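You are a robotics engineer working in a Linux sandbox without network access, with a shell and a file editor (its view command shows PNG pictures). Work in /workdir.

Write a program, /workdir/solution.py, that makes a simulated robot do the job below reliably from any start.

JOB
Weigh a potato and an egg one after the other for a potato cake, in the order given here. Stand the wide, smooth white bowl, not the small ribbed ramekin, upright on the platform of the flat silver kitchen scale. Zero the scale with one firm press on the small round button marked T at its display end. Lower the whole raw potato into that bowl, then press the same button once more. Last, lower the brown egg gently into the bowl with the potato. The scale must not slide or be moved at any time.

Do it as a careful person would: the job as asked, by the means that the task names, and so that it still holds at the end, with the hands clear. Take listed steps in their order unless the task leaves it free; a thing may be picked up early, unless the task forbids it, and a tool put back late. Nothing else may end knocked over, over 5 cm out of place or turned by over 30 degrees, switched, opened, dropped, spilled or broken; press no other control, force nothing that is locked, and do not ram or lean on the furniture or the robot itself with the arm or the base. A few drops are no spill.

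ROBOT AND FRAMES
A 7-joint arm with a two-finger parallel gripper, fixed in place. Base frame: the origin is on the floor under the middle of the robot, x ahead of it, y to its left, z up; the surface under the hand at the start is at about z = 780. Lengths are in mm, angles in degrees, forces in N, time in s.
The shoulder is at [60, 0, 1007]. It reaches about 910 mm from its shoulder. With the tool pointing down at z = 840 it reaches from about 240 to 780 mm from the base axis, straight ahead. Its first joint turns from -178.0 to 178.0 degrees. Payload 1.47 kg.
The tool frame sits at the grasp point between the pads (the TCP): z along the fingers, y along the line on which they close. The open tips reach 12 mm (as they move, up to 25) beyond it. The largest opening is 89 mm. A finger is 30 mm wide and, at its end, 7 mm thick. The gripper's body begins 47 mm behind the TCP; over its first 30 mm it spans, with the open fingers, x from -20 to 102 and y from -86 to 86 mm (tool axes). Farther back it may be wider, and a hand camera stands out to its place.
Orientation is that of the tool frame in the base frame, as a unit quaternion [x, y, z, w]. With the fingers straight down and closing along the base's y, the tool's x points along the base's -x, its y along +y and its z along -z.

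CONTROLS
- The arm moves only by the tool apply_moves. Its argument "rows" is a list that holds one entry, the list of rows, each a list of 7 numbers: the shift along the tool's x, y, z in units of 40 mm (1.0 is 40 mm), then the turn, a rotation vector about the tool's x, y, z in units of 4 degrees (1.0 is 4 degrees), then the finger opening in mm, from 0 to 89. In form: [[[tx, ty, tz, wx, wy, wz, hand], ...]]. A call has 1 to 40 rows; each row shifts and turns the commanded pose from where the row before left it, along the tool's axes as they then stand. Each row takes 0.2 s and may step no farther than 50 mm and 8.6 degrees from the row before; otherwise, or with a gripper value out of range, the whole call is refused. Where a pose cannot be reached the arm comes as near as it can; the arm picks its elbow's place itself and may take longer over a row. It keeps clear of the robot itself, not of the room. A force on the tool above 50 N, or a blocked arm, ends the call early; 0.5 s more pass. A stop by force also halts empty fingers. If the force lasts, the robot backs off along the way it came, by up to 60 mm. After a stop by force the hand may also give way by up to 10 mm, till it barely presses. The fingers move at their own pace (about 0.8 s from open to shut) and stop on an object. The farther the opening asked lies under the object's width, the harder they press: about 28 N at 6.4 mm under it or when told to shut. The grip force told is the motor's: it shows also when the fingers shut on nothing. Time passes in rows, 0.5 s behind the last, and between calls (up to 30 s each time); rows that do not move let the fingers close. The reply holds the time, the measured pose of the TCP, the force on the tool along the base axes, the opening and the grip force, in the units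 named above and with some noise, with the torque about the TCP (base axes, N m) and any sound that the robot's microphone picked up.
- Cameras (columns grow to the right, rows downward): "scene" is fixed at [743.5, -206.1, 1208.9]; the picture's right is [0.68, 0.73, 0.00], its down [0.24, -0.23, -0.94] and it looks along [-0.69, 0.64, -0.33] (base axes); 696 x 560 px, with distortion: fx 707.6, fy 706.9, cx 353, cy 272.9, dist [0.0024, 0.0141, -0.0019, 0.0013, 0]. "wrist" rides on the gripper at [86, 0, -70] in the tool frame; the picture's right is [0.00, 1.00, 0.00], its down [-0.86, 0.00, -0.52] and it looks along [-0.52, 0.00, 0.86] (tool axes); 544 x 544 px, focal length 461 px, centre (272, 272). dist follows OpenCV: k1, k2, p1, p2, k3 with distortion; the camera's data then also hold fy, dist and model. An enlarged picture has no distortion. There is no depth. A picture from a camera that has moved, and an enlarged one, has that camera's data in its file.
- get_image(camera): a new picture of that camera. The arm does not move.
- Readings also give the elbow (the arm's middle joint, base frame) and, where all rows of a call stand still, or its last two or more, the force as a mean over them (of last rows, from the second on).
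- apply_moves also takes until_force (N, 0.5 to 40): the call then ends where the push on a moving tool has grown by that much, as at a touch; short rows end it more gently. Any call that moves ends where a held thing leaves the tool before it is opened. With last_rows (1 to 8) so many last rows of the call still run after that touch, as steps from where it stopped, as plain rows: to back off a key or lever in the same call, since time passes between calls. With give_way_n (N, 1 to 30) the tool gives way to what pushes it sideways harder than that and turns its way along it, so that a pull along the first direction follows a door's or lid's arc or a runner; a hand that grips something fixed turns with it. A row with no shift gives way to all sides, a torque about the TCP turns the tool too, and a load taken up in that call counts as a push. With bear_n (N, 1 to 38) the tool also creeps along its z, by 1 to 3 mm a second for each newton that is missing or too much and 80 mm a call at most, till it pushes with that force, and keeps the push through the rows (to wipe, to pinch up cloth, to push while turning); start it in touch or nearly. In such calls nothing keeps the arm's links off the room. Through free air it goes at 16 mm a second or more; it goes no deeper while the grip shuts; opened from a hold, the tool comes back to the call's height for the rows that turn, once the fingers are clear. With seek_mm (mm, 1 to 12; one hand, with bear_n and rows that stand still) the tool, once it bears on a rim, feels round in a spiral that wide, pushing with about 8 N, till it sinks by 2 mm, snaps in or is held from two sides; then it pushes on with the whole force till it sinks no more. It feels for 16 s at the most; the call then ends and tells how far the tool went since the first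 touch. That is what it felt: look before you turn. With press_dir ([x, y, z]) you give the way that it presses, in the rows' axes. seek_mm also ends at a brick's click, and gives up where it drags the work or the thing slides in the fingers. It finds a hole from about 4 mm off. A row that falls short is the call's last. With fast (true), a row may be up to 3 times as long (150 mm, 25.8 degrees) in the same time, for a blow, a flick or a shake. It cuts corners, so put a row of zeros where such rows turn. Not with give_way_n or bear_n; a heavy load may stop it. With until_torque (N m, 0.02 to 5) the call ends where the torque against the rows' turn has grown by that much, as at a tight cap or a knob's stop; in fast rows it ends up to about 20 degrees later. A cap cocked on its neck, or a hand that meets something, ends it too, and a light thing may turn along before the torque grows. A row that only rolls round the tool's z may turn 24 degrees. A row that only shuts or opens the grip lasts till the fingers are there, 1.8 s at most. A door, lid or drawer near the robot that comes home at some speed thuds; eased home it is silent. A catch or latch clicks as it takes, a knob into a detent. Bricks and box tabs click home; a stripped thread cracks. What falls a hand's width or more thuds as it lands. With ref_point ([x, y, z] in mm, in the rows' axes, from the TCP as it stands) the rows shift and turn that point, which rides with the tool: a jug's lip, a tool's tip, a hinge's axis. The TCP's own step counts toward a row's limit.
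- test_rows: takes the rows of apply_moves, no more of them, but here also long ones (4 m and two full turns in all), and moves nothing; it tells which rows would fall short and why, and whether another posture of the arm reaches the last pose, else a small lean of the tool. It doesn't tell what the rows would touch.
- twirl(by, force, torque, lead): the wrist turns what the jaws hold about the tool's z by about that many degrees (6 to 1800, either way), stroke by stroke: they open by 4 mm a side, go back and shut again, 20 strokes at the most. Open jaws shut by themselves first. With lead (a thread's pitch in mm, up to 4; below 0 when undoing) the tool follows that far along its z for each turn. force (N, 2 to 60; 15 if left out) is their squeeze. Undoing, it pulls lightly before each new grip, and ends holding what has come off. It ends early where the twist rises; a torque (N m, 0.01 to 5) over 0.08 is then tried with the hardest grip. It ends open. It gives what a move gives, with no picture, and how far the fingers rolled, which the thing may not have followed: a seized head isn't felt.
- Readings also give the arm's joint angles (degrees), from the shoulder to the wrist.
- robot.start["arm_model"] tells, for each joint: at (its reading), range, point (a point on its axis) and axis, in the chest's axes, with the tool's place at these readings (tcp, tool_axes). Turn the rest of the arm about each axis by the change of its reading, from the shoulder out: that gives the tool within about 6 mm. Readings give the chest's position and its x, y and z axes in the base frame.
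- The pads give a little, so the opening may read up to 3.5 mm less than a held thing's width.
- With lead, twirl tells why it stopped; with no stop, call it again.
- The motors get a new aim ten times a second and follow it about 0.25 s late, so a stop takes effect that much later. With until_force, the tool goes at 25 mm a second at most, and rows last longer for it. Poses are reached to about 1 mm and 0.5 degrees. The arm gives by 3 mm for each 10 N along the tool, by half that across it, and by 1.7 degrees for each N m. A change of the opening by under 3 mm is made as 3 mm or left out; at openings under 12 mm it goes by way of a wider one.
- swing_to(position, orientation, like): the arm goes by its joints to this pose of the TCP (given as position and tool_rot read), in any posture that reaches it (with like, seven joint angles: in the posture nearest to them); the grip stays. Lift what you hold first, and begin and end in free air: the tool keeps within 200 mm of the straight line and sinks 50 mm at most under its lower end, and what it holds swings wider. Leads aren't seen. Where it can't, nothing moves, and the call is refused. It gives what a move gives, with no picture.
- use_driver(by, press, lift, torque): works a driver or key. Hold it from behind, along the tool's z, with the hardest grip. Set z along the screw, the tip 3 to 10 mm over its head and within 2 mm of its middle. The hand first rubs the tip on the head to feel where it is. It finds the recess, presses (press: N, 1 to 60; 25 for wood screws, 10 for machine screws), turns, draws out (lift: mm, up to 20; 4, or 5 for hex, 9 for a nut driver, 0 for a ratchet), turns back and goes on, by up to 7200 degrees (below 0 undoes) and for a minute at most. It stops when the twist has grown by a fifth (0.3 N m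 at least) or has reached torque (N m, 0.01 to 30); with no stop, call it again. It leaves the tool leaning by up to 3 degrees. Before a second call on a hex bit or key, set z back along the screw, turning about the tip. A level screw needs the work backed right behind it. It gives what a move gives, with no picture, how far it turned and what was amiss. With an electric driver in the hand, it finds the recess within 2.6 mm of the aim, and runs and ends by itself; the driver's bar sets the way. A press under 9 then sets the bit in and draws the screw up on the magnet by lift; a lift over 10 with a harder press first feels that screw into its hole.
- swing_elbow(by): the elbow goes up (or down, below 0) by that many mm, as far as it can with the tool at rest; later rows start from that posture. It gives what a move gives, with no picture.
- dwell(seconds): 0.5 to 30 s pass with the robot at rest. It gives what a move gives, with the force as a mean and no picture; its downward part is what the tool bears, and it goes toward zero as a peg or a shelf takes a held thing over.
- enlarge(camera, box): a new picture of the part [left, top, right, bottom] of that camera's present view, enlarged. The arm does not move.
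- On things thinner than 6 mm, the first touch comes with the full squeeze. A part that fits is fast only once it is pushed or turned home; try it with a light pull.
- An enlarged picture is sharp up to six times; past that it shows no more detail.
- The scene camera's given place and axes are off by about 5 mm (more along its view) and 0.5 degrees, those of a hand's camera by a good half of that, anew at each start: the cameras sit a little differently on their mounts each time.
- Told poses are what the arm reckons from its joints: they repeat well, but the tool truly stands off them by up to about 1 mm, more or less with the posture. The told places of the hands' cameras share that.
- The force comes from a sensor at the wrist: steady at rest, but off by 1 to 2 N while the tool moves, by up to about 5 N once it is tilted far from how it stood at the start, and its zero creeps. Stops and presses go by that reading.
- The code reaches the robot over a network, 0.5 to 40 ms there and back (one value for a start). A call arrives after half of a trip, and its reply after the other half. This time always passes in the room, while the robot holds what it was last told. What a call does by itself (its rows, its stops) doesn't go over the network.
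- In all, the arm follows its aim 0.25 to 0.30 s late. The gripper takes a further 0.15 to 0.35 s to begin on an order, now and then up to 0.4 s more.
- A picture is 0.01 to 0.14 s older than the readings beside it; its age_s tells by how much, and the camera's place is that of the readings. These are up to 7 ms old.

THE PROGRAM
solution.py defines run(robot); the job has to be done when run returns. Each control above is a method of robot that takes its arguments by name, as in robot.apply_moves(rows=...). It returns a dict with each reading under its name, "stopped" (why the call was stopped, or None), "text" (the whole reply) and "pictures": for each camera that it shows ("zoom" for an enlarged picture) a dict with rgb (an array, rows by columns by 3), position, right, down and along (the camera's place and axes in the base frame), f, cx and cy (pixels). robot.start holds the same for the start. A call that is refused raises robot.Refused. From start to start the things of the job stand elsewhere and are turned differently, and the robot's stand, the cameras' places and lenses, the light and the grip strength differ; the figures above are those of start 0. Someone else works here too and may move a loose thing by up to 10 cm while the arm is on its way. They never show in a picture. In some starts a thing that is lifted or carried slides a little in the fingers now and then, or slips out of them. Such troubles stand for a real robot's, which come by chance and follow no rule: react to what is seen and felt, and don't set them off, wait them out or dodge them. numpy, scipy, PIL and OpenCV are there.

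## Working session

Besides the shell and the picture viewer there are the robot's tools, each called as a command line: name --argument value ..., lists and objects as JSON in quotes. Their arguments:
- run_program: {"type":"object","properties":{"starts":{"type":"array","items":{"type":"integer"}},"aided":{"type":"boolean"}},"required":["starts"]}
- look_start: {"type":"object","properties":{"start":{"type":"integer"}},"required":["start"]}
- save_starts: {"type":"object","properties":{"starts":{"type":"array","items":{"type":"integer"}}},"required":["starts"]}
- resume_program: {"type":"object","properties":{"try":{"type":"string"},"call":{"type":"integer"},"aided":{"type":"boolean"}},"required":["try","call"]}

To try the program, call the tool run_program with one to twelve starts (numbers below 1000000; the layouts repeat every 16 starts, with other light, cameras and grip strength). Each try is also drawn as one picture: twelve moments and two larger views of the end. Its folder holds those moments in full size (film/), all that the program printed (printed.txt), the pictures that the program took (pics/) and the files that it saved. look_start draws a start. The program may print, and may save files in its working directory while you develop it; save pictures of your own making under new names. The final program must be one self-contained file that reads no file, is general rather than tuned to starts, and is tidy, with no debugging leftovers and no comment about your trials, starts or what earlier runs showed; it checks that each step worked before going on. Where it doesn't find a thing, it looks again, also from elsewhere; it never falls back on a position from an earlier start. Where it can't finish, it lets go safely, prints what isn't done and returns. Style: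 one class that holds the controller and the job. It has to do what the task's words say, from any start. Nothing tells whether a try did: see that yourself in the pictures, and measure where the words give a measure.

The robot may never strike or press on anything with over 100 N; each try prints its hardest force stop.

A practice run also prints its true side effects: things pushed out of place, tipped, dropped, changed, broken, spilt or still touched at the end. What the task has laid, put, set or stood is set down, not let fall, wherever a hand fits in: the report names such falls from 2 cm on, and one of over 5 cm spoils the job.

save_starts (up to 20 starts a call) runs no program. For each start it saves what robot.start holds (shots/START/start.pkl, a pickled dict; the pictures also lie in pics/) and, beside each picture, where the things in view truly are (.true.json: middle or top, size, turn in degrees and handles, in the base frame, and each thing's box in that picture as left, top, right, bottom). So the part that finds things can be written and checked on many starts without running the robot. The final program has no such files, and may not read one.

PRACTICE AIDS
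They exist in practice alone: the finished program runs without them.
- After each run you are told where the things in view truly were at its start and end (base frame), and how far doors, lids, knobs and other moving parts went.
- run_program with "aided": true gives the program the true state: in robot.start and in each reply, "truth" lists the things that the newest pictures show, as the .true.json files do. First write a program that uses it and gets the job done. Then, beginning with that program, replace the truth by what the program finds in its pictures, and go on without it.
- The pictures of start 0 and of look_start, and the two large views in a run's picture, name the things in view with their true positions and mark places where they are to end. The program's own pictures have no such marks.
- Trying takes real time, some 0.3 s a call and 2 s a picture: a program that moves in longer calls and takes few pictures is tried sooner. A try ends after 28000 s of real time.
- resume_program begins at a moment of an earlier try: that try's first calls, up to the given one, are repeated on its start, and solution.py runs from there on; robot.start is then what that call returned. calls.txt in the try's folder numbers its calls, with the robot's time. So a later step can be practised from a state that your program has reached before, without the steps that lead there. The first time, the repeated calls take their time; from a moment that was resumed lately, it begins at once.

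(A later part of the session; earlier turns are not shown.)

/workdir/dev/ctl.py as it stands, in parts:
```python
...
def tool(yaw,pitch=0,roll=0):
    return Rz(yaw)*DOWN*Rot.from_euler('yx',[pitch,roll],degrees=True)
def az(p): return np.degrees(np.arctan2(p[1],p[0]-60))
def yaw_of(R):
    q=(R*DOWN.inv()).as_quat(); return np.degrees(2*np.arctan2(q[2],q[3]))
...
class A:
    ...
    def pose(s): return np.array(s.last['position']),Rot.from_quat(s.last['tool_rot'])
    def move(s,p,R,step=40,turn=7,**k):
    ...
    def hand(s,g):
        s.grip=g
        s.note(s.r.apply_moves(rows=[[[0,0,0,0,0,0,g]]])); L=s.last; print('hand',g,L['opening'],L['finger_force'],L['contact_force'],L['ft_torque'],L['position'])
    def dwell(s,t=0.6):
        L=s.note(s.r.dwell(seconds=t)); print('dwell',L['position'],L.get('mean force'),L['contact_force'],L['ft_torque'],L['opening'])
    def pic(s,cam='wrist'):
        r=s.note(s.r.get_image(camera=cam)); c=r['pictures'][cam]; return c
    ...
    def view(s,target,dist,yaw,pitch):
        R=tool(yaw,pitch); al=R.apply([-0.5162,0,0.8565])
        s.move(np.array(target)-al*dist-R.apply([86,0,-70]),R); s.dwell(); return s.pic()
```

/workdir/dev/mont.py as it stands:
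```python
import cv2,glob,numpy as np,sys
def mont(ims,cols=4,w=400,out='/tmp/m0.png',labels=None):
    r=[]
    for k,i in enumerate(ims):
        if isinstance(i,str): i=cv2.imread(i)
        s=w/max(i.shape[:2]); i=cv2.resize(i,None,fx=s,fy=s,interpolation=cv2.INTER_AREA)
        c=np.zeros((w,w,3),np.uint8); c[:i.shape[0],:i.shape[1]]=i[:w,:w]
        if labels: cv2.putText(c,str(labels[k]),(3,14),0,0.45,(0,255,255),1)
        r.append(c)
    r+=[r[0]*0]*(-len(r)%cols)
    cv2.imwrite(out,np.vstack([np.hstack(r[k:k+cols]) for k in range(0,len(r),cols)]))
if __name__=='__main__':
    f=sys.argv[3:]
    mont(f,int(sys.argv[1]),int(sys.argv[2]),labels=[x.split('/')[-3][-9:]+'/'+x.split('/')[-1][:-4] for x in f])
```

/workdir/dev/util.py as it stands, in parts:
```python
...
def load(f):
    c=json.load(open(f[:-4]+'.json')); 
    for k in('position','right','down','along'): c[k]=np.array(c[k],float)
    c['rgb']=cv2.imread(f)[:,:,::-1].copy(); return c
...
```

View /tmp/m0.png

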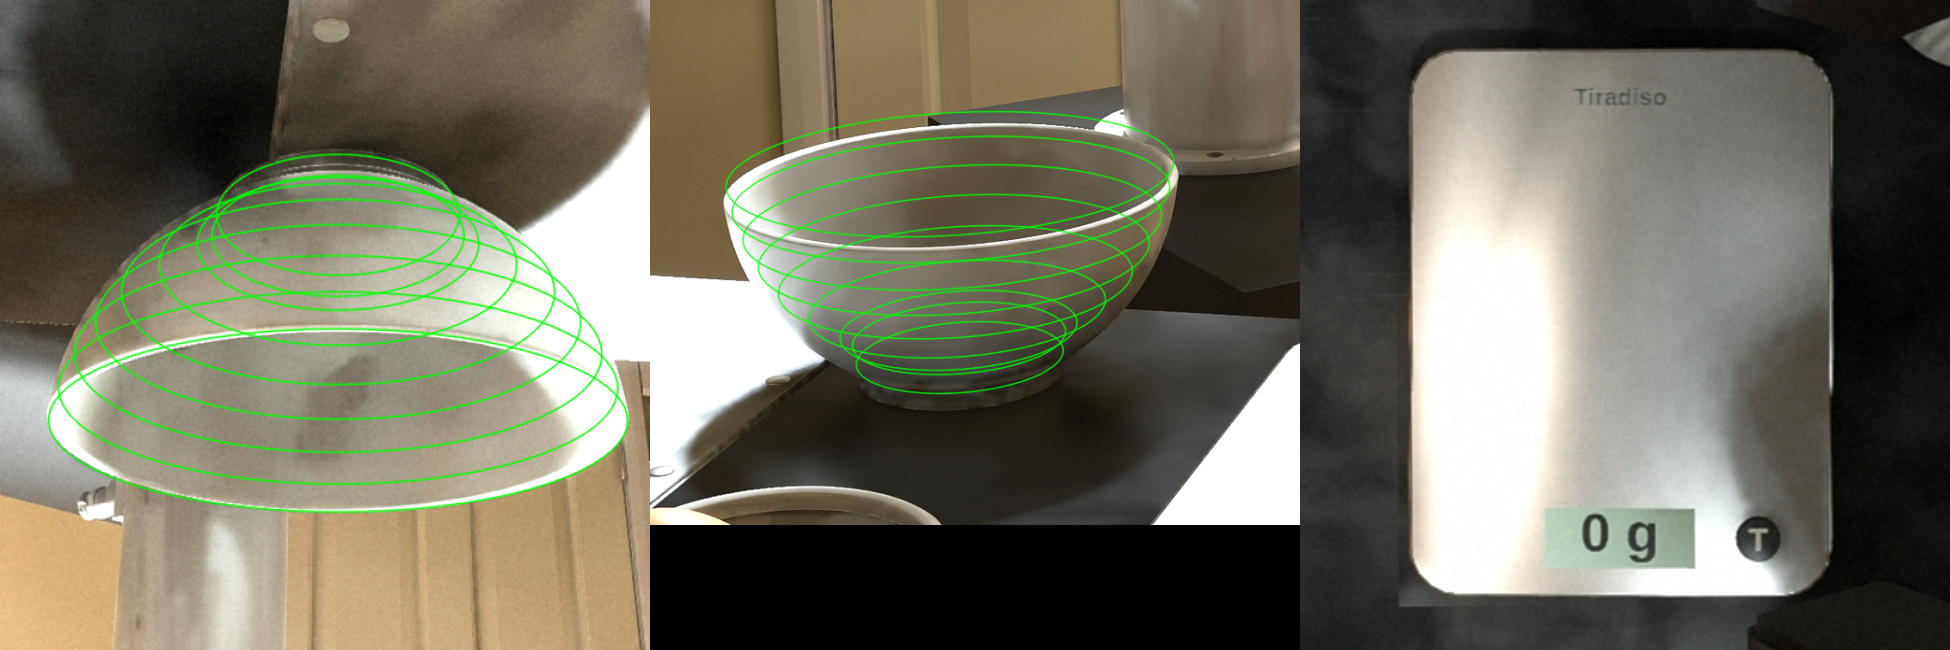

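```bash
cd /workdir; cat > dev/aided.py <<'E'
def U(a): return np.array([np.cos(np.radians(a)),np.sin(np.radians(a)),0])
Z=np.array([0,0,1.])
def rel_ok(p,yaw): return abs((az(p)-yaw)%360-180)
def press(a):
    b=np.array(a.T['kitchen scale tare button']['handles'][0]); pan=np.array(a.T['kitchen scale pan']['top'])
    yaw=a.T['kitchen scale']['yaw']
    yaw=min((yaw+90,yaw+180,yaw+45),key=lambda y:rel_ok(b,y)>150)
    R=tool(yaw); p,_=a.pose(); a.move([*p[:2],980],a.pose()[1]); a.grip=0
    a.move(b+Z*150,R); a.pic(); a.move(b+Z*32,R); a.dwell(); a.pic(); a.pic('scene')
    for i in range(14):
        a.move(a.pose()[0]-Z*1,R) if i>0 else a.move(b+Z*27,R)
        print(a.last['text'][-150:].split('chest axes')[-1][50:], a.T['kitchen scale tare button']['now'])
        if a.last['contact_force'][2]>14: break
    a.move(b+Z*150,R); a.pic()
def run(robot):
    a=A(robot); a.pic('scene')
    b=np.array(a.T['serving dish']['centre']); pan=np.array(a.T['kitchen scale pan']['top'])
    def rim(c,z):
        phi=az(c)+180; R=tool(phi+90,0,0)
        R=Rot.from_rotvec(np.radians(16)*U(phi+90))*R
        return np.array([c[0],c[1],z+66])+72.5*U(phi),R
    p,R=rim(b,780); ax=R.apply([0,0,1]); print(ax)
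    a.grip=40; a.move(p-ax*120,R); a.pic(); a.move(p-ax*45,R); a.dwell(); a.pic()
    a.move(p,R,step=4,until_force=5); a.hand(0); a.dwell(); a.pic()
    a.move(p+Z*20,R,step=5); a.dwell(); a.move(p+Z*60,R,step=10); a.dwell(); a.pic(); a.pic('scene'); print(a.T['serving dish'])
    q,R=rim(pan,798)
    a.move(q+Z*42,R,step=20,turn=4); a.dwell(); a.pic(); a.pic('scene'); print(a.T['serving dish'])
    a.move(q+Z*12,R,step=5); a.dwell()
    a.move(q-Z*5,R,step=0.8,until_force=5); a.dwell(); print(a.last['text'])
    a.hand(36); a.move(a.pose()[0]-R.apply([0,0,1])*70,R,step=10); a.pic(); a.pic('scene'); print(a.T['serving dish'])
    press(a)
    t=a.T['potato']; c=np.array(t['centre']); yaw=min((t['yaw'],t['yaw']+180),key=lambda y:rel_ok(c,y)); R=tool(yaw)
    a.grip=89; a.move(c+Z*170,R); a.pic(); t=a.T['potato']; c=np.array(t['centre']); a.move(c+Z*60,R); a.pic()
    a.move(c+Z*10,R,step=4,until_force=5); a.hand(55); a.dwell(); a.move(c+Z*40,R,step=8); a.dwell(); a.pic()
    a.move(c+Z*130,R,step=15)
    ya=az(pan)-90; R=tool(ya); side=U(ya+90)
    q=pan+side*9
    a.move([*q[:2],c[2]+130],R,step=20,turn=5); a.dwell(); a.pic(); a.pic('scene')
    a.move([*q[:2],860],R,step=8); a.dwell(); a.move([*q[:2],830],R,step=0.8,until_force=3); a.dwell(); a.pic()
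    a.hand(a.last['opening']+8); a.move(a.pose()[0]+Z*120,R,step=10); a.pic(); a.pic('scene'); print(a.T['potato'],a.T['serving dish'])
    press(a)
    e=np.array(a.T['egg']['centre']); ye=-38; R=tool(ye+180 if rel_ok(e,ye+180)<rel_ok(e,ye) else ye)
    g=e-U(ye)*10.5; g[2]=803+23.5
    a.grip=47; a.move(g+Z*130,R); a.pic(); print(a.T['egg']); a.move(g+Z*45,R); a.dwell(); a.move(g+Z*45,R); a.dwell(); a.pic()
    a.move(g,R,step=1.5,until_force=3); a.dwell(); a.pic(); a.hand(38); a.dwell(); a.pic(); a.move(g+Z*50,R,step=5); a.dwell(); a.pic()
    a.move(g+Z*90,R,step=10)
    # pads overhang toward the bowl centre
    yaw=yaw_of(R); R=tool(ya); 
    q=pan-side*41
    a.move([*q[:2],g[2]+90],R,step=20,turn=5); a.dwell(); a.pic()
    a.move([*q[:2],880],R,step=8); a.dwell(); a.move([*q[:2],845],R,step=0.9,until_force=2.5); a.dwell(); a.pic(); a.pic('scene'); print(a.T['egg'])
    a.hand(a.last['opening']+7); a.dwell(); a.pic(); print(a.T['egg']); a.move(a.pose()[0]+Z*120,R,step=10); a.pic(); a.pic('scene'); print(a.T['egg'],a.T['potato'],a.T['serving dish'])
E
sed -i 's/yaw=yaw_of(R); R=tool(ya); /R=tool(ya-90 if rel_ok(pan,ya-90)<150 else ya+90);/' dev/aided.py
python3 - <<'E'
s=open('/workdir/dev/aided.py').read()
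s=s.replace("R=tool(ya-90 if rel_ok(pan,ya-90)<150 else ya+90);","sg=np.sign(R.apply([1,0,0])@U(ye)); R=tool(ya+90 if sg>0 else ya-90); print('sg',sg)")
s=s.replace("q=pan-side*41","q=pan-side*32")
s=s.replace("ya=az(pan)-90; R=tool(ya); side=U(ya+90)","ya=az(pan)-180; R=tool(ya); side=U(ya+90)")
open('/workdir/dev/aided.py','w').write(s)
E
cat dev/ctl.py dev/aided.py > solution.py
```

```text
(no output)
```

run_program --starts '[0]' --aided true

```text
start 0: the program ran to its end; ended at 150 s after 123 calls; force stops 0; side effects: none; picture: runs/004_start0/film.png
truly, at the start (base frame, mm): serving dish middle [327.0, 224.0, 814.0], turned -107.0 degrees; kitchen scale pan top [203.0, 487.0, 798.0], turned -45.0 degrees; kitchen scale tare button middle [169.0, 374.0, 799.0], slid to -0.0 (shut 0.0, open 2.0); potato middle [33.0, 634.0, 806.0], turned -158.0 degrees; egg middle [417.0, 463.0, 813.0], turned -53.0 degrees; kitchen scale middle [191.0, 474.0, 789.0], turned -45.0 degrees; measuring jug middle [586.0, 398.0, 833.0], turned -20.0 degrees; ramekin middle [403.0, 474.0, 803.0], turned -45.0 degrees; tub lid middle [707.0, 433.0, 832.0], turned -59.0 degrees; small glass bowl middle [709.0, 329.0, 801.0], turned -45.0 degrees; butter wrapper middle [771.0, 261.0, 811.0], its own corners [[748.0, 268.0, 810.0], [765.0, 238.0, 811.0], [794.0, 255.0, 811.0], [777.0, 284.0, 810.0]], 100% lying open; salt canister middle [710.0, 544.0, 848.0], turned 2.0 degrees; small glass bowl middle [770.0, 263.0, 801.0], turned -45.0 degrees; butter piece middle [772.0, 260.0, 798.0]
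truly, at the end (base frame, mm): serving dish middle [203.0, 490.0, 832.0], turned -72.0 degrees; kitchen scale tare button middle [169.0, 374.0, 799.0], slid to -0.0 (shut 0.0, open 2.0); potato middle [209.0, 489.0, 832.0], turned -106.0 degrees; egg middle [159.0, 501.0, 853.0], turned 137.0 degrees; kitchen scale middle [191.0, 474.0, 789.0], turned -45.0 degrees; teaspoon middle [155.0, 721.0, 787.0], turned -33.0 degrees; ramekin middle [405.0, 472.0, 803.0], turned -45.0 degrees; glass pot lid middle [536.0, 655.0, 809.0], turned -45.0 degrees
truly, parts that move: kitchen scale tare button slides from 0 (shut) to 2 (open) mm: -0 at the start, -0 to 2 on the way, -0 at the end
97. -38.  59. -65.] None []
dwell [409.2, 469.1, 825.0] [-0.88, 0.72, 1.29] [-0.5, 0.6, 0.9] [0.02, 0.03, 0.01] 46.0
hand 38 40.8 8.7 [0.1, 0.2, -0.4] [0.03, 0.03, 0.0] [408.8, 469.2, 824.9]
dwell [408.9, 469.1, 824.9] [0.13, 0.14, -0.23] [0.0, 0.0, -0.1] [0.03, 0.02, 0.0] 40.8
move [408.7 469.5 876.5] [408.6, 470.1, 876.8] F [0.1, -0.3, -0.7] [0.06, 0.02, 0.0] o 40.8 7.8 j [ 12.  39.  54.  94. -35.  64. -67.] None []
dwell [408.5, 469.9, 876.3] [0.12, -0.27, -0.79] [-0.1, -0.2, -0.8] [0.05, 0.0, 0.0] 40.8
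move [408.7 469.5 916.5] [409.0, 469.4, 917.2] F [0.0, -0.2, -0.8] [0.06, 0.0, 0.0] o 40.8 8.6 j [ 11.  36.  56.  91. -32.  69. -69.] None []
sg -1.0
move [172.3 496.  916.5] [172.5, 496.6, 917.0] F [0.2, -0.1, -0.9] [0.03, 0.03, 0.0] o 40.8 8.1 j [ 40.  13.  40. 113. -10.  58. 101.] None []
dwell [172.6, 496.7, 917.0] [0.26, -0.37, -0.89] [0.3, -0.5, -1.1] [0.1, 0.05, 0.0] 40.8
move [172.3 496.  880. ] [172.4, 496.5, 879.7] F [-0.1, -0.2, -0.9] [0.04, -0.02, 0.0] o 40.8 8.6 j [ 41.  17.  39. 115. -13.  52. 103.] None []
dwell [172.4, 496.5, 880.1] [0.08, -0.23, -0.85] [0.1, -0.3, -0.8] [0.06, 0.01, 0.0] 40.8
move [172.3 496.  845. ] [171.9, 496.3, 871.8] F [0.2, -0.3, -1.2] [0.06, 0.03, 0.0] o 40.8 8.2 j [ 41.  17.  38. 116. -14.  51. 104.] stopped in row 13: the force on the tool changed by as much as was asked; the commanded pose now lies on the row's line, as far along as the tool got []
dwell [172.5, 495.6, 872.3] [0.0, -0.45, -1.11] [-0.2, -0.5, -1.1] [0.09, -0.03, 0.0] 40.8
{'name': 'egg', 'centre': [161.0, 500.0, 861.0], 'size': [42.0, 42.0, 55.0], 'yaw': 145.0, 'tilt': 39, 'foot_top_z': [824.0, 898.0]}
hand 47.8 48.0 0.1 [-0.1, -0.6, -0.3] [0.11, -0.01, 0.0] [172.6, 495.6, 872.3]
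dwell [172.6, 495.6, 872.2] [-0.22, -0.67, -0.41] [-0.3, -0.8, -0.5] [0.14, -0.04, 0.0] 48.0
{'name': 'egg', 'centre': [159.0, 501.0, 853.0], 'size': [42.0, 42.0, 55.0], 'yaw': 137.0, 'tilt': 44, 'foot_top_z': [815.0, 891.0]}
move [172.6 495.6 992.2] [172.7, 495.9, 992.1] F [0.0, -0.3, -0.9] [0.06, 0.0, 0.0] o 48.0 0.0 j [ 39.   8.  40. 105.  -6.  69.  98.] None []
{'name': 'egg', 'centre': [159.0, 501.0, 853.0], 'size': [42.0, 42.0, 55.0], 'yaw': 137.0, 'tilt': 44, 'foot_top_z': [815.0, 891.0]} {'name': 'potato', 'centre': [209.0, 489.0, 832.0], 'size': [91.0, 66.0, 53.0], 'yaw': -106.0, 'tilt': 8, 'foot_top_z': [800.0, 865.0]} {'name': 'serving dish', 'centre': [203.0, 490.0, 832.0], 'size': [150.0, 148.0, 68.0], 'yaw': -72.0, 'tilt': 0, 'foot_top_z': [798.0, 866.0]}
```

```bash
cd /workdir; cut -c1-230 runs/004_start0/printed.txt | sed 's/the commanded pose now.*//' | head -110 | grep -v '^chest\|^elbow\|^joint'
```

```text
[ 0.21116589  0.1771579  -0.9612617 ]
move [246.1 156.1 961.4] [245.5, 155.9, 961.4] F [-0.1, 0.0, -0.3] [0.02, -0.04, 0.0] o 39.6 0.1 j [ 32. -68.   7. 168.   8.  63. -97.] None []
move [262.  169.4 889.3] [262.4, 169.4, 889.9] F [-0.3, 0.0, 0.0] [0.01, -0.05, 0.0] o 39.6 0.0 j [ 34. -55.   8. 176.  10.  43. -97.] None []
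dwell [262.5, 169.7, 889.8] [-0.03, -0.08, -0.07] [-0.1, -0.2, -0.1] [0.04, -0.02, 0.02] 39.6
move [271.5 177.4 846. ] [270.7, 177.2, 845.4] F [-0.1, 0.0, 0.1] [0.01, -0.01, 0.0] o 39.6 0.0 j [ 35. -42.   9. 179.  12.  27. -97.] None []
hand 0 12.3 27.9 [0.3, -1.2, -0.4] [0.1, -0.05, -0.08] [270.8, 177.0, 845.3]
dwell [270.8, 177.0, 845.4] [0.37, -1.07, -0.22] [0.6, -1.2, -0.2] [0.05, 0.01, -0.09] 12.3
move [271.5 177.4 866. ] [271.4, 177.3, 865.5] F [0.0, 0.0, -3.4] [-0.14, 0.16, 0.0] o 12.3 28.1 j [ 34. -46.   9. 177.  11.  33. -97.] None []
dwell [271.4, 177.5, 865.5] [-0.05, -0.19, -3.44] [-0.1, -0.1, -3.4] [-0.13, 0.17, 0.0] 12.3
move [271.5 177.4 906. ] [270.9, 177.2, 906.6] F [-0.1, -0.2, -3.6] [-0.11, 0.16, 0.01] o 12.3 28.2 j [ 33. -53.   9. 172.  11.  44. -98.] None []
dwell [270.8, 177.2, 906.2] [0.06, -0.04, -3.6] [0.0, -0.2, -3.6] [-0.11, 0.17, 0.01] 12.3
{'name': 'serving dish', 'centre': [326.0, 226.0, 872.0], 'size': [150.0, 148.0, 68.0], 'yaw': -105.0, 'tilt': 3, 'foot_top_z': [833.0, 911.0]}
move [182.6 417.4 906. ] [183.0, 417.7, 904.8] F [-0.7, -0.3, -3.6] [-0.17, 0.02, 0.0] o 12.3 28.1 j [ 49. -12.  25. 145.   9.  30. -97.] None []
dwell [183.4, 417.6, 904.9] [-0.01, -0.34, -3.52] [-0.1, 0.0, -3.5] [-0.21, 0.05, 0.0] 12.3
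{'name': 'serving dish', 'centre': [203.0, 488.0, 870.0], 'size': [150.0, 148.0, 68.0], 'yaw': -72.0, 'tilt': 3, 'foot_top_z': [831.0, 910.0]}
move [182.6 417.4 876. ] [182.9, 416.6, 875.9] F [0.0, 0.0, -3.6] [-0.22, 0.06, 0.0] o 12.3 28.2 j [ 49.  -8.  26. 148.   8.  24. -96.] None []
dwell [183.1, 416.6, 876.0] [-0.09, 0.08, -3.46] [-0.1, 0.0, -3.5] [-0.21, 0.05, 0.0] 12.3
move [182.6 417.4 859. ] [182.9, 417.6, 866.2] F [0.2, -0.1, -1.6] [-0.06, -0.03, -0.05] o 12.3 27.7 j [ 48.  -7.  26. 148.   7.  22. -95.] stopped in row 16: the force on the tool changed by as much as was asked; the commanded po
dwell [182.9, 417.6, 866.3] [0.09, -0.21, -1.8] [0.1, -0.4, -1.8] [-0.08, -0.02, -0.04] 12.3
time_s: 28.4
position: [182.9, 417.6, 866.3]
tool_rot: [0.142, 0.979, 0.142, 0.021]
contact_force: [0.1, -0.4, -1.8]
mean force: [0.09, -0.21, -1.8]
ft_torque: [-0.08, -0.02, -0.04]
opening: 12.3
finger_force: 27.5
hand 36 35.6 0.1 [0.2, -0.2, 0.1] [0.04, 0.02, 0.01] [183.0, 417.7, 866.3]
move [177.6 399.2 933.6] [177.9, 399.4, 933.9] F [-0.1, -0.4, -0.3] [0.08, -0.03, 0.0] o 35.6 0.1 j [  51.  -20.   23.  146.   12.   36. -100.] None []
{'name': 'serving dish', 'centre': [203.0, 488.0, 832.0], 'size': [150.0, 148.0, 68.0], 'yaw': -72.0, 'tilt': 0, 'foot_top_z': [798.0, 866.0]}
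move [177.9 399.4 980. ] [177.8, 399.1, 979.5] F [0.5, -0.1, -0.2] [0.03, 0.06, 0.01] o 35.6 0.0 j [  51.  -24.   21.  141.   12.   45. -100.] None []
move [169. 374. 951.] [169.4, 373.3, 950.6] F [0.2, -0.2, -0.3] [0.03, 0.04, 0.01] o 0.0 23.4 j [  8. -29.  59. 133.  27.  66.  96.] None []
move [169. 374. 833.] [168.7, 375.0, 833.5] F [0.1, -0.4, -0.2] [0.04, -0.01, 0.01] o 0.0 22.0 j [ -9. -15.  83. 143.  23.  41. 102.] None []
dwell [168.8, 375.1, 833.4] [0.07, -0.32, -0.33] [0.3, -0.3, -0.6] [0.04, 0.05, 0.0] 0.0
move [169. 374. 828.] [168.8, 373.9, 828.4] F [0.2, -0.2, -0.1] [0.03, 0.02, 0.0] o 0.0 22.6 j [-10. -14.  85. 144.  22.  40. 102.] None []
0]] -0.0
move [168.8 373.9 827.4] [168.8, 373.6, 826.9] F [0.2, -0.2, 0.0] [0.03, 0.02, 0.0] o 0.0 23.1 j [-11. -14.  86. 144.  22.  40. 102.] None []
0]] -0.0
move [168.8 373.6 825.9] [168.9, 373.4, 825.5] F [0.0, -0.2, -0.5] [0.03, 0.01, 0.01] o 0.0 22.8 j [-12. -14.  87. 144.  22.  39. 102.] None []
0]] -0.0
move [168.9 373.4 824.5] [169.1, 373.7, 824.6] F [0.1, -0.1, -0.2] [0.01, 0.01, 0.0] o 0.0 22.8 j [-12. -14.  87. 144.  22.  39. 103.] None []
0]] -0.0
move [169.1 373.7 823.6] [169.1, 373.9, 824.1] F [0.1, -0.7, 1.5] [0.0, 0.04, 0.0] o 0.0 21.8 j [-12. -13.  87. 144.  22.  39. 102.] None []
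0]] 0.4
move [169.1 373.9 823.1] [169.3, 374.2, 823.7] F [0.0, -0.8, 2.5] [-0.03, -0.02, -0.02] o 0.0 22.6 j [-14. -13.  89. 143.  21.  39. 102.] None ['heard: click']
1, -0.0001, 1.0]]
heard: click 1.0
move [169.3 374.2 822.7] [169.1, 373.9, 822.7] F [-0.8, -1.6, 4.2] [-0.05, 0.05, 0.01] o 0.0 22.4 j [-14. -14.  89. 144.  22.  39. 103.] None []
1, -0.0001, 1.0]] 2.0
move [169.1 373.9 821.7] [169.3, 373.8, 822.6] F [-1.0, -2.9, 7.2] [-0.1, 0.02, 0.01] o 0.0 22.1 j [-14. -13.  89. 144.  22.  39. 103.] None []
1, -0.0002, 1.0]] 2.0
move [169.3 373.8 821.6] [169.3, 373.9, 822.5] F [-1.8, -5.1, 11.1] [-0.13, 0.06, -0.01] o 0.0 21.9 j [-14. -13.  89. 144.  22.  39. 103.] None []
1, -0.0003, 1.0]] 2.0
move [169.3 373.9 821.5] [169.2, 373.8, 822.4] F [-2.9, -7.0, 15.5] [-0.19, 0.07, 0.01] o 0.0 22.2 j [-14. -13.  89. 144.  22.  38. 103.] None []
2, -0.0004, 1.0]] 2.0
move [169. 374. 951.] [168.4, 372.9, 947.4] F [0.2, 0.1, -0.3] [-0.01, 0.03, 0.0] o 0.0 22.9 j [ 10. -29.  57. 134.  27.  64.  97.] None []
move [ 33. 634. 976.] [32.0, 634.9, 975.8] F [0.4, 0.1, 0.4] [0.0, 0.05, 0.0] o 88.8 0.1 j [ 67.  41.  43.  67. -27.  82.  84.] None []
move [ 33. 634. 866.] [31.4, 633.6, 866.5] F [0.6, -0.1, 0.8] [0.03, 0.08, 0.0] o 88.8 0.1 j [ 65.  44.  40.  80. -29.  66.  87.] None []
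move [ 33. 634. 816.] [33.2, 633.6, 814.4] F [0.4, -0.1, -0.5] [0.02, 0.04, -0.01] o 88.8 0.0 j [ 65.  48.  39.  82. -32.  61.  88.] None []
hand 55 65.7 27.0 [0.3, 0.1, 0.6] [-0.04, 0.05, 0.0] [33.1, 633.6, 814.8]
dwell [33.1, 633.6, 814.8] [0.1, 0.13, 0.54] [0.4, 0.3, 0.5] [-0.04, 0.1, -0.01] 65.7
move [ 33. 634. 846.] [33.6, 633.8, 845.6] F [0.5, -0.1, -2.4] [0.02, 0.07, 0.0] o 65.7 26.7 j [ 64.  46.  40.  81. -31.  64.  87.] None []
dwell [33.4, 634.0, 845.8] [0.25, -0.16, -2.22] [0.3, -0.2, -2.2] [0.03, 0.04, 0.0] 65.7
move [ 33. 634. 936.] [32.0, 634.6, 937.2] F [0.0, -0.2, -2.2] [0.03, 0.01, 0.0] o 65.7 27.1 j [ 66.  41.  41.  72. -27.  76.  85.] None []
move [211.6 484.5 936. ] [212.7, 484.2, 935.4] F [0.4, -0.4, -1.7] [0.06, 0.07, -0.01] o 65.7 27.4 j [ 16.  18.  62. 111. -17.  62.  11.] None []
dwell [212.7, 484.5, 934.6] [0.41, -0.16, -2.01] [0.4, -0.4, -2.0] [0.06, 0.05, 0.0] 65.7
move [211.6 484.5 860. ] [211.0, 485.3, 859.3] F [-0.1, 0.2, -1.9] [-0.02, -0.02, 0.0] o 65.7 26.8 j [ 22.  24.  55. 116. -26.  52.  17.] None []
dwell [211.7, 484.7, 859.9] [0.0, 0.0, -1.94] [0.0, -0.2, -2.0] [0.03, 0.0, 0.0] 65.7
move [211.6 484.5 830. ] [211.5, 485.4, 843.1] F [-0.2, -0.5, -0.3] [0.11, -0.02, 0.02] o 65.7 26.6 j [ 24.  27.  53. 116. -28.  51.  18.] stopped in row 24: the force on the tool changed by as much as was asked; the commanded pos
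dwell [211.5, 485.4, 843.1] [-0.21, -0.36, -0.18] [-0.1, -0.3, -0.3] [0.08, -0.01, 0.01] 65.7
hand 73.7 73.2 0.0 [-1.0, -0.5, 0.2] [0.07, 0.0, -0.01] [211.2, 485.4, 843.2]
move [211.2 485.4 963.2] [210.9, 483.9, 963.0] F [0.5, -0.2, -0.5] [0.03, 0.07, 0.0] o 73.6 0.2 j [ 16.  14.  62. 109. -14.  65.   9.] None []
{'name': 'potato', 'centre': [210.0, 486.0, 833.0], 'size': [91.0, 66.0, 53.0], 'yaw': -106.0, 'tilt': 4, 'foot_top_z': [804.0, 861.0]} {'name': 'serving dish', 'centre': [203.0, 489.0, 832.0], 'size': [150.0, 148.0, 68.0], 'yaw':
move [210.9 483.9 980. ] [211.5, 483.8, 980.0] F [0.0, -0.2, -0.3] [0.02, -0.01, -0.01] o 73.6 0.0 j [ 15.  13.  62. 107. -12.  67.   8.] None []
move [169. 374. 951.] [169.2, 374.0, 950.6] F [0.0, -0.4, -0.2] [0.06, 0.01, 0.0] o 0.0 22.3 j [  9. -29.  58. 134.  27.  65.  97.] None []
move [169. 374. 833.] [168.7, 373.8, 832.8] F [0.2, -0.2, -0.5] [0.04, 0.03, 0.0] o 0.0 21.9 j [ -8. -14.  83. 143.  21.  41. 103.] None []
dwell [168.7, 374.3, 833.1] [0.19, -0.27, -0.15] [0.1, -0.3, -0.2] [0.05, 0.03, 0.0] 0.0
move [169. 374. 828.] [168.8, 374.6, 828.7] F [0.3, -1.7, 1.2] [0.16, 0.01, -0.04] o 0.0 21.5 j [-10. -13.  85. 144.  21.  40. 103.] None []
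001, 1.0]] -0.0
move [168.8 374.6 827.7] [168.9, 374.4, 827.5] F [0.4, -2.6, 2.5] [0.22, -0.03, -0.1] o 0.0 22.2 j [-10. -13.  85. 144.  21.  39. 104.] None []
001, 1.0]] -0.0
move [168.9 374.4 826.5] [168.6, 373.8, 825.2] F [-0.1, 0.0, -0.5] [0.0, -0.01, 0.01] o 0.0 22.5 j [-12. -13.  87. 144.  20.  39. 104.] None []
0.0, 1.0]] -0.0
move [168.6 373.8 824.2] [168.6, 374.1, 824.7] F [-0.4, 0.0, 0.6] [0.03, -0.01, 0.01] o 0.0 22.4 j [-13. -12.  87. 144.  20.  39. 104.] None []
0.0, 1.0]] 0.0
move [168.6 374.1 823.7] [168.4, 374.2, 824.2] F [-0.5, -0.7, 1.5] [0.03, 0.0, 0.01] o 0.0 22.3 j [-13. -12.  88. 144.  20.  39. 104.] None []
0]] 0.6
move [168.4 374.2 823.2] [168.5, 374.3, 823.9] F [-0.4, -0.7, 1.9] [0.02, -0.02, -0.01] o 0.0 21.9 j [-12. -12.  87. 144.  21.  38. 104.] None ['heard: click']
0]]
heard: click 0.9
move [168.5 374.3 822.9] [168.3, 374.4, 822.6] F [-0.4, -1.2, 3.2] [0.02, 0.07, 0.01] o 0.0 22.1 j [-13. -12.  88. 144.  20.  38. 104.] None []
001, 1.0]] 2.0
move [168.3 374.4 821.6] [168.5, 374.6, 822.5] F [-2.1, -1.0, 5.7] [0.01, 0.06, -0.02] o 0.0 22.0 j [-15. -12.  90. 144.  20.  39. 104.] None []
1, -0.0001, 1.0]] 2.0
move [168.5 374.6 821.5] [168.5, 374.6, 822.4] F [-2.8, -3.7, 10.4] [-0.03, 0.12, 0.02] o 0.0 21.6 j [-14. -12.  89. 144.  20.  38. 104.] None []
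1, -0.0002, 1.0]] 2.0
move [168.5 374.6 821.4] [168.5, 374.6, 822.4] F [-2.5, -3.9, 10.6] [-0.02, 0.16, 0.02] o 0.0 22.4 j [-14. -12.  89. 144.  20.  38. 104.] None []
1, -0.0002, 1.0]] 2.0
move [168.5 374.6 821.4] [168.5, 374.6, 822.3] F [-3.5, -6.1, 15.1] [-0.06, 0.15, 0.02] o 0.0 21.8 j [-15. -12.  90. 144.  20.  38. 104.] None []
2, -0.0003, 1.0]] 2.0
move [169. 374. 951.] [169.4, 372.3, 947.2] F [-1.0, -0.2, 0.4] [0.03, -0.14, 0.0] o 0.0 22.4 j [ 10. -28.  57. 134.  26.  64.  97.] None []
move [408.7 469.5 956.5] [408.5, 470.2, 956.6] F [-0.2, -0.1, -0.3] [0.03, -0.03, -0.01] o 46.8 0.1 j [ 11.  35.  57.  87. -30.  75. -71.] None []
{'name': 'egg', 'centre': [417.0, 463.0, 813.0], 'size': [42.0, 42.0, 55.0], 'yaw': -53.0, 'tilt': 38, 'foot_top_z': [777.0, 850.0]}
move [408.7 469.5 871.5] [408.7, 469.5, 871.3] F [0.1, -0.2, -0.1] [0.04, 0.01, 0.0] o 46.8 0.1 j [ 11.  40.  54.  95. -36.  64. -67.] None []
dwell [408.9, 469.5, 871.6] [-0.02, -0.24, -0.07] [0.0, -0.2, -0.2] [0.04, 0.01, 0.01] 46.8
move [408.7 469.5 871.5] [408.9, 469.4, 871.6] F [0.0, -0.1, -0.2] [0.02, -0.01, 0.0] o 46.8 0.1 j [ 11.  40.  54.  95. -35.  64. -67.] None []
```

View /workdir/runs/004_start0/film.png

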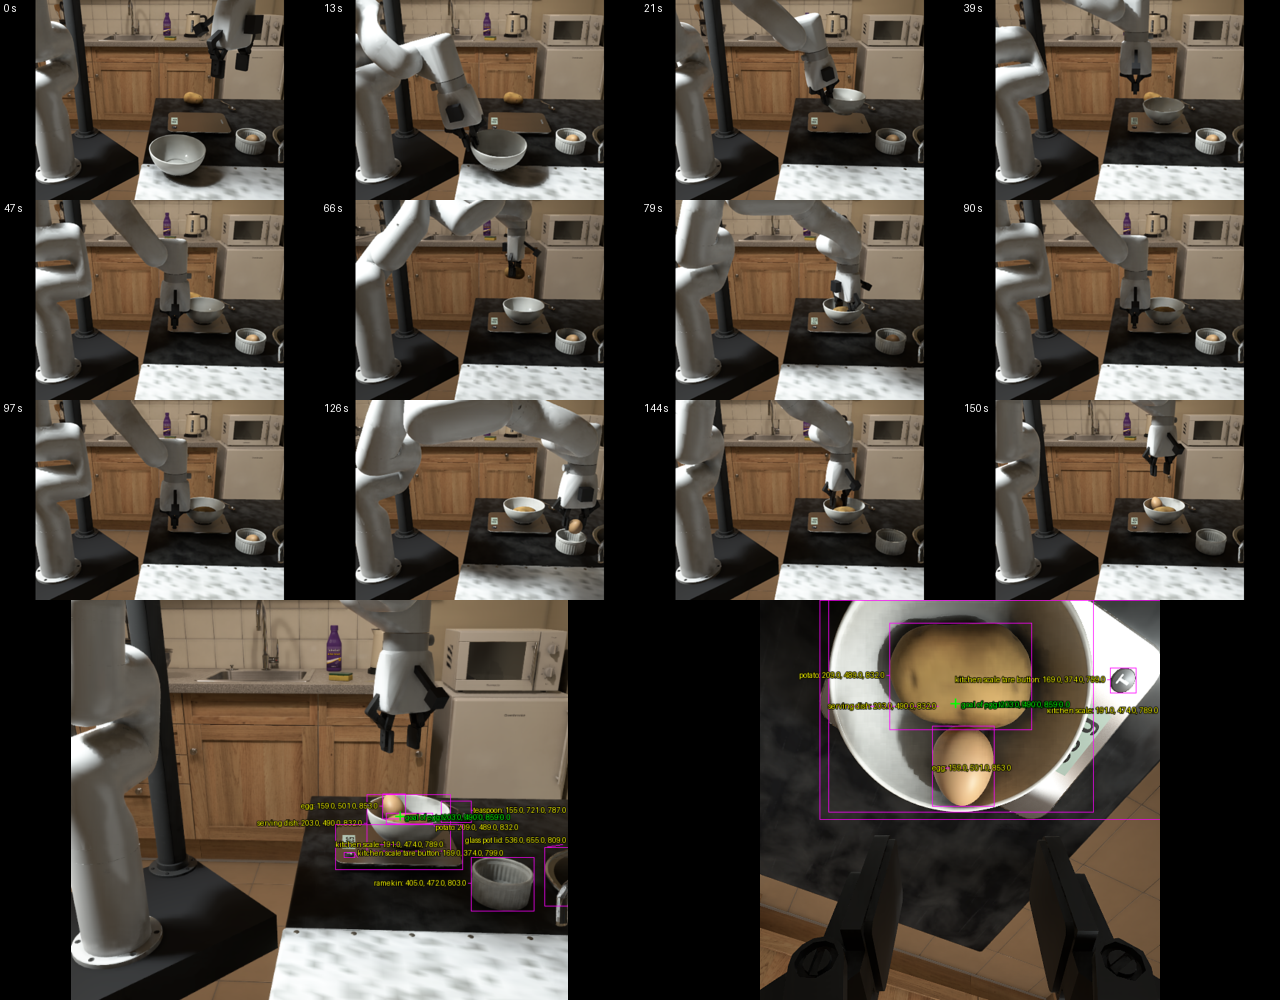

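```bash
cd /workdir; ls runs/004_start0/pics | head -8; cat > dev/collect.py <<'E'
import json
def U(a): return np.array([np.cos(np.radians(a)),np.sin(np.radians(a)),0])
Z=np.array([0,0,1.])
def run(robot):
    a=A(robot); a.pic('scene'); log=[]
    def shot(tag):
        c=a.pic(); log.append(dict(tag=tag,pic={k:(np.array(v) if not isinstance(v,str) else v) for k,v in c.items()},pose=(a.last['position'],a.last['tool_rot']),opening=a.last['opening'],truth=json.loads(json.dumps(a.T))))
    def cam(p,yaw,pitch):
        R=tool(yaw,pitch); a.move(p-R.apply([86,0,-70]),R,step=48,turn=8); a.dwell(0.5)
    for b in (20,55,90):
        cam(np.array([60,0,1270])+470*U(b),b-180,31); shot('survey')
    for n,h in (('potato',290),('kitchen scale',380),('egg',260),('serving dish',330)):
        c=np.array(a.T[n]['centre']); b=az(c)
        a.view(c,h,b-180,25); shot(n)
        c=np.array(a.T[n]['centre'])
        a.move(c+Z*110,tool(b-90-30*(n=='potato')),step=48,turn=8); a.dwell(0.5); shot(n+' low')
        a.move(c+Z*200,tool(b-120),step=48,turn=8)
        print(n,c,a.T[n]['centre'])
    pickle.dump(log,open('log.pkl','wb'))
E
sed -i 's/s.move(np.array(target)-al\*dist-R.apply(\[86,0,-70\]),R); s.dwell(); return s.pic()/s.move(np.array(target)-al*dist-R.apply([86,0,-70]),R,step=48,turn=8); s.dwell(0.5)/' dev/ctl.py
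cat dev/ctl.py dev/collect.py > solution.py; echo "    print(' '*3000)" >> solution.py
```

```text
000_scene.json
000_scene.png
000_wrist.json
000_wrist.png
001_scene.json
001_scene.png
003_wrist.json
003_wrist.png
```

run_program --starts '[1,3,6,9,10,14]' --aided true

```text
start 1: the program ran to its end; ended at 48 s after 38 calls; force stops 0; side effects: none; picture: runs/005_start1/film.png
truly, at the start (base frame, mm): serving dish middle [336.0, 334.0, 814.0], turned 163.0 degrees; kitchen scale pan top [274.0, 557.0, 798.0], turned -45.0 degrees; kitchen scale tare button middle [240.0, 445.0, 799.0], slid to -0.0 (shut 0.0, open 2.0); potato middle [-16.0, 648.0, 806.0], turned 61.0 degrees; egg middle [488.0, 533.0, 813.0], turned -53.0 degrees; kitchen scale middle [262.0, 544.0, 789.0], turned -45.0 degrees
truly, at the end (base frame, mm): serving dish middle [336.0, 334.0, 814.0], turned 163.0 degrees; kitchen scale pan top [274.0, 557.0, 798.0], turned -45.0 degrees; kitchen scale tare button middle [240.0, 445.0, 799.0], slid to -0.0 (shut 0.0, open 2.0); potato middle [-16.0, 648.0, 806.0], turned 61.0 degrees; egg middle [488.0, 533.0, 813.0], turned -53.0 degrees; kitchen scale middle [262.0, 544.0, 789.0], turned -45.0 degrees; ramekin middle [474.0, 544.0, 803.0], turned -45.0 degrees; measuring jug middle [657.0, 468.0, 833.0], turned -20.0 degrees
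truly, parts that move: kitchen scale tare button slides from 0 (shut) to 2 (open) mm: -0 at the start, -0 to -0 on the way, -0 at the end

start 3: the program ran to its end; ended at 50 s after 38 calls; force stops 0; side effects: none; picture: runs/005_start3/film.png
truly, at the start (base frame, mm): serving dish middle [346.0, 309.0, 814.0], turned 112.0 degrees; kitchen scale pan top [248.0, 536.0, 798.0], turned -44.0 degrees; kitchen scale tare button middle [216.0, 423.0, 799.0], slid to -0.0 (shut 0.0, open 2.0); potato middle [169.0, 684.0, 806.0], turned -151.0 degrees; egg middle [487.0, 534.0, 813.0], turned -53.0 degrees; kitchen scale middle [236.0, 523.0, 789.0], turned -44.0 degrees
truly, at the end (base frame, mm): serving dish middle [346.0, 309.0, 814.0], turned 112.0 degrees; kitchen scale pan top [248.0, 536.0, 798.0], turned -44.0 degrees; kitchen scale tare button middle [216.0, 423.0, 799.0], slid to -0.0 (shut 0.0, open 2.0); potato middle [169.0, 684.0, 806.0], turned -151.0 degrees; egg middle [487.0, 534.0, 813.0], turned -53.0 degrees; kitchen scale middle [236.0, 523.0, 789.0], turned -44.0 degrees; ramekin middle [474.0, 545.0, 803.0], turned -45.0 degrees; measuring jug middle [657.0, 468.0, 833.0], turned -20.0 degrees
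truly, parts that move: kitchen scale tare button slides from 0 (shut) to 2 (open) mm: -0 at the start, -0 to -0 on the way, -0 at the end; salt spout flap turns from 0 (shut) to 55 (open) degrees: -0 at the start, -0 to -0 on the way, -0 at the end

start 6: the program ran to its end; ended at 48 s after 38 calls; force stops 0; side effects: none; picture: runs/005_start6/film.png
truly, at the start (base frame, mm): serving dish middle [496.0, 185.0, 814.0], turned -63.0 degrees; kitchen scale pan top [239.0, 451.0, 798.0], turned -45.0 degrees; kitchen scale tare button middle [204.0, 339.0, 799.0], slid to -0.0 (shut 0.0, open 2.0); potato middle [112.0, 596.0, 806.0], turned -158.0 degrees; egg middle [452.0, 427.0, 813.0], turned -53.0 degrees; kitchen scale middle [226.0, 438.0, 789.0], turned -45.0 degrees; teaspoon middle [191.0, 686.0, 787.0], turned -33.0 degrees
truly, at the end (base frame, mm): serving dish middle [496.0, 185.0, 814.0], turned -63.0 degrees; kitchen scale pan top [239.0, 451.0, 798.0], turned -45.0 degrees; kitchen scale tare button middle [204.0, 339.0, 799.0], slid to -0.0 (shut 0.0, open 2.0); potato middle [112.0, 596.0, 806.0], turned -158.0 degrees; egg middle [452.0, 427.0, 813.0], turned -53.0 degrees; kitchen scale middle [226.0, 438.0, 789.0], turned -45.0 degrees; measuring jug middle [622.0, 362.0, 833.0], turned -20.0 degrees; ramekin middle [438.0, 439.0, 803.0], turned -45.0 degrees; small glass bowl middle [744.0, 293.0, 801.0], turned -45.0 degrees
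truly, parts that move: kitchen scale tare button slides from 0 (shut) to 2 (open) mm: -0 at the start, -0 to -0 on the way, -0 at the end

start 9: the program ran to its end; ended at 48 s after 38 calls; force stops 0; side effects: none; picture: runs/005_start9/film.png
truly, at the start (base frame, mm): serving dish middle [422.0, 333.0, 814.0], turned -42.0 degrees; kitchen scale pan top [274.0, 487.0, 798.0], turned -45.0 degrees; kitchen scale tare button middle [240.0, 374.0, 799.0], slid to -0.0 (shut 0.0, open 2.0); potato middle [70.0, 499.0, 806.0], turned 127.0 degrees; egg middle [487.0, 463.0, 813.0], turned -53.0 degrees; kitchen scale middle [261.0, 474.0, 789.0], turned -45.0 degrees; ramekin middle [474.0, 474.0, 803.0], turned -45.0 degrees
truly, at the end (base frame, mm): serving dish middle [422.0, 333.0, 814.0], turned -42.0 degrees; kitchen scale pan top [274.0, 487.0, 798.0], turned -45.0 degrees; kitchen scale tare button middle [240.0, 374.0, 799.0], slid to -0.0 (shut 0.0, open 2.0); potato middle [70.0, 499.0, 806.0], turned 127.0 degrees; egg middle [487.0, 463.0, 813.0], turned -53.0 degrees; kitchen scale middle [261.0, 474.0, 789.0], turned -45.0 degrees; ramekin middle [474.0, 474.0, 803.0], turned -45.0 degrees; measuring jug middle [657.0, 398.0, 833.0], turned -20.0 degrees; tub lid middle [778.0, 433.0, 832.0], turned -59.0 degrees; salt spout flap middle [772.0, 531.0, 917.0], turned to -0.0 degrees (shut 0.0, open 55.0); cream cheese tub middle [778.0, 433.0, 806.0], turned -59.0 degrees; glass pot lid middle [607.0, 655.0, 809.0], turned -45.0 degrees; salt canister middle [780.0, 544.0, 848.0], turned 2.0 degrees
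truly, parts that move: kitchen scale tare button slides from 0 (shut) to 2 (open) mm: -0 at the start, -0 to -0 on the way, -0 at the end; salt spout flap turns from 0 (shut) to 55 (open) degrees: -0 at the start, -0 to -0 on the way, -0 at the end

start 10: the program ran to its end; ended at 49 s after 38 calls; force stops 0; side effects: none; picture: runs/005_start10/film.png
truly, at the start (base frame, mm): serving dish middle [485.0, 144.0, 814.0], turned 13.0 degrees; kitchen scale pan top [242.0, 358.0, 798.0], turned -16.0 degrees; kitchen scale tare button middle [267.0, 243.0, 799.0], slid to -0.0 (shut 0.0, open 2.0); potato middle [138.0, 559.0, 806.0], turned -11.0 degrees; egg middle [488.0, 392.0, 813.0], turned -53.0 degrees; kitchen scale middle [237.0, 341.0, 789.0], turned -16.0 degrees; ramekin middle [474.0, 403.0, 803.0], turned -45.0 degrees; teaspoon middle [226.0, 651.0, 787.0], turned -33.0 degrees
truly, at the end (base frame, mm): serving dish middle [485.0, 144.0, 814.0], turned 13.0 degrees; kitchen scale pan top [242.0, 358.0, 798.0], turned -16.0 degrees; kitchen scale tare button middle [267.0, 243.0, 799.0], slid to -0.0 (shut 0.0, open 2.0); potato middle [138.0, 559.0, 806.0], turned -11.0 degrees; egg middle [488.0, 392.0, 813.0], turned -53.0 degrees; kitchen scale middle [237.0, 341.0, 789.0], turned -16.0 degrees; measuring jug middle [657.0, 327.0, 833.0], turned -20.0 degrees; ramekin middle [474.0, 403.0, 803.0], turned -45.0 degrees; small glass bowl middle [779.0, 258.0, 801.0], turned -45.0 degrees; tub lid middle [778.0, 362.0, 832.0], turned -59.0 degrees; salt spout flap middle [772.0, 460.0, 917.0], turned to -0.0 degrees (shut 0.0, open 55.0)
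truly, parts that move: kitchen scale tare button slides from 0 (shut) to 2 (open) mm: -0 at the start, -0 to -0 on the way, -0 at the end; salt spout flap turns from 0 (shut) to 55 (open) degrees: -0 at the start, -0 to -0 on the way, -0 at the end

start 14: the program ran to its end; ended at 49 s after 38 calls; force stops 0; side effects: none; picture: runs/005_start14/film.png
truly, at the start (base frame, mm): serving dish middle [413.0, 221.0, 814.0], turned 176.0 degrees; kitchen scale pan top [180.0, 427.0, 798.0], turned -5.0 degrees; kitchen scale tare button middle [226.0, 319.0, 799.0], slid to -0.0 (shut 0.0, open 2.0); potato middle [70.0, 646.0, 806.0], turned -54.0 degrees; egg middle [452.0, 427.0, 813.0], turned -53.0 degrees; kitchen scale middle [179.0, 409.0, 789.0], turned -5.0 degrees
truly, at the end (base frame, mm): serving dish middle [413.0, 221.0, 814.0], turned 176.0 degrees; kitchen scale pan top [180.0, 427.0, 798.0], turned -5.0 degrees; kitchen scale tare button middle [226.0, 319.0, 799.0], slid to -0.0 (shut 0.0, open 2.0); potato middle [70.0, 646.0, 806.0], turned -54.0 degrees; egg middle [452.0, 427.0, 813.0], turned -53.0 degrees; kitchen scale middle [179.0, 409.0, 789.0], turned -5.0 degrees; ramekin middle [438.0, 439.0, 803.0], turned -45.0 degrees; measuring jug middle [622.0, 362.0, 833.0], turned -20.0 degrees; tub lid middle [743.0, 398.0, 832.0], turned -59.0 degrees; cream cheese tub middle [743.0, 398.0, 806.0], turned -59.0 degrees; salt spout flap middle [736.0, 496.0, 917.0], turned to -0.0 degrees (shut 0.0, open 55.0)
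truly, parts that move: kitchen scale tare button slides from 0 (shut) to 2 (open) mm: -0 at the start, -0 to -0 on the way, -0 at the end; salt spout flap turns from 0 (shut) to 55 (open) degrees: -0 at the start, -0 to -0 on the way, -0 at the end
```

```bash
cd /workdir; ls runs/005_start1; python3 - <<'E'
import sys,pickle,glob; sys.path.insert(0,'dev')
from mont import *
ims=[];lab=[]
for s in (3,6,10,14):
    L=pickle.load(open(f'runs/005_start{s}/log.pkl','rb'))
    for x in L: ims.append(x['pic']['rgb'][:,:,::-1].copy()); lab.append(f"{s} {x['tag']}")
    ims.append(ims[0]*0); lab.append('')
mont(ims,6,250,labels=lab)
E
```

```text
calls.txt
film
film.png
log.pkl
pics
printed.txt
solution.py
```

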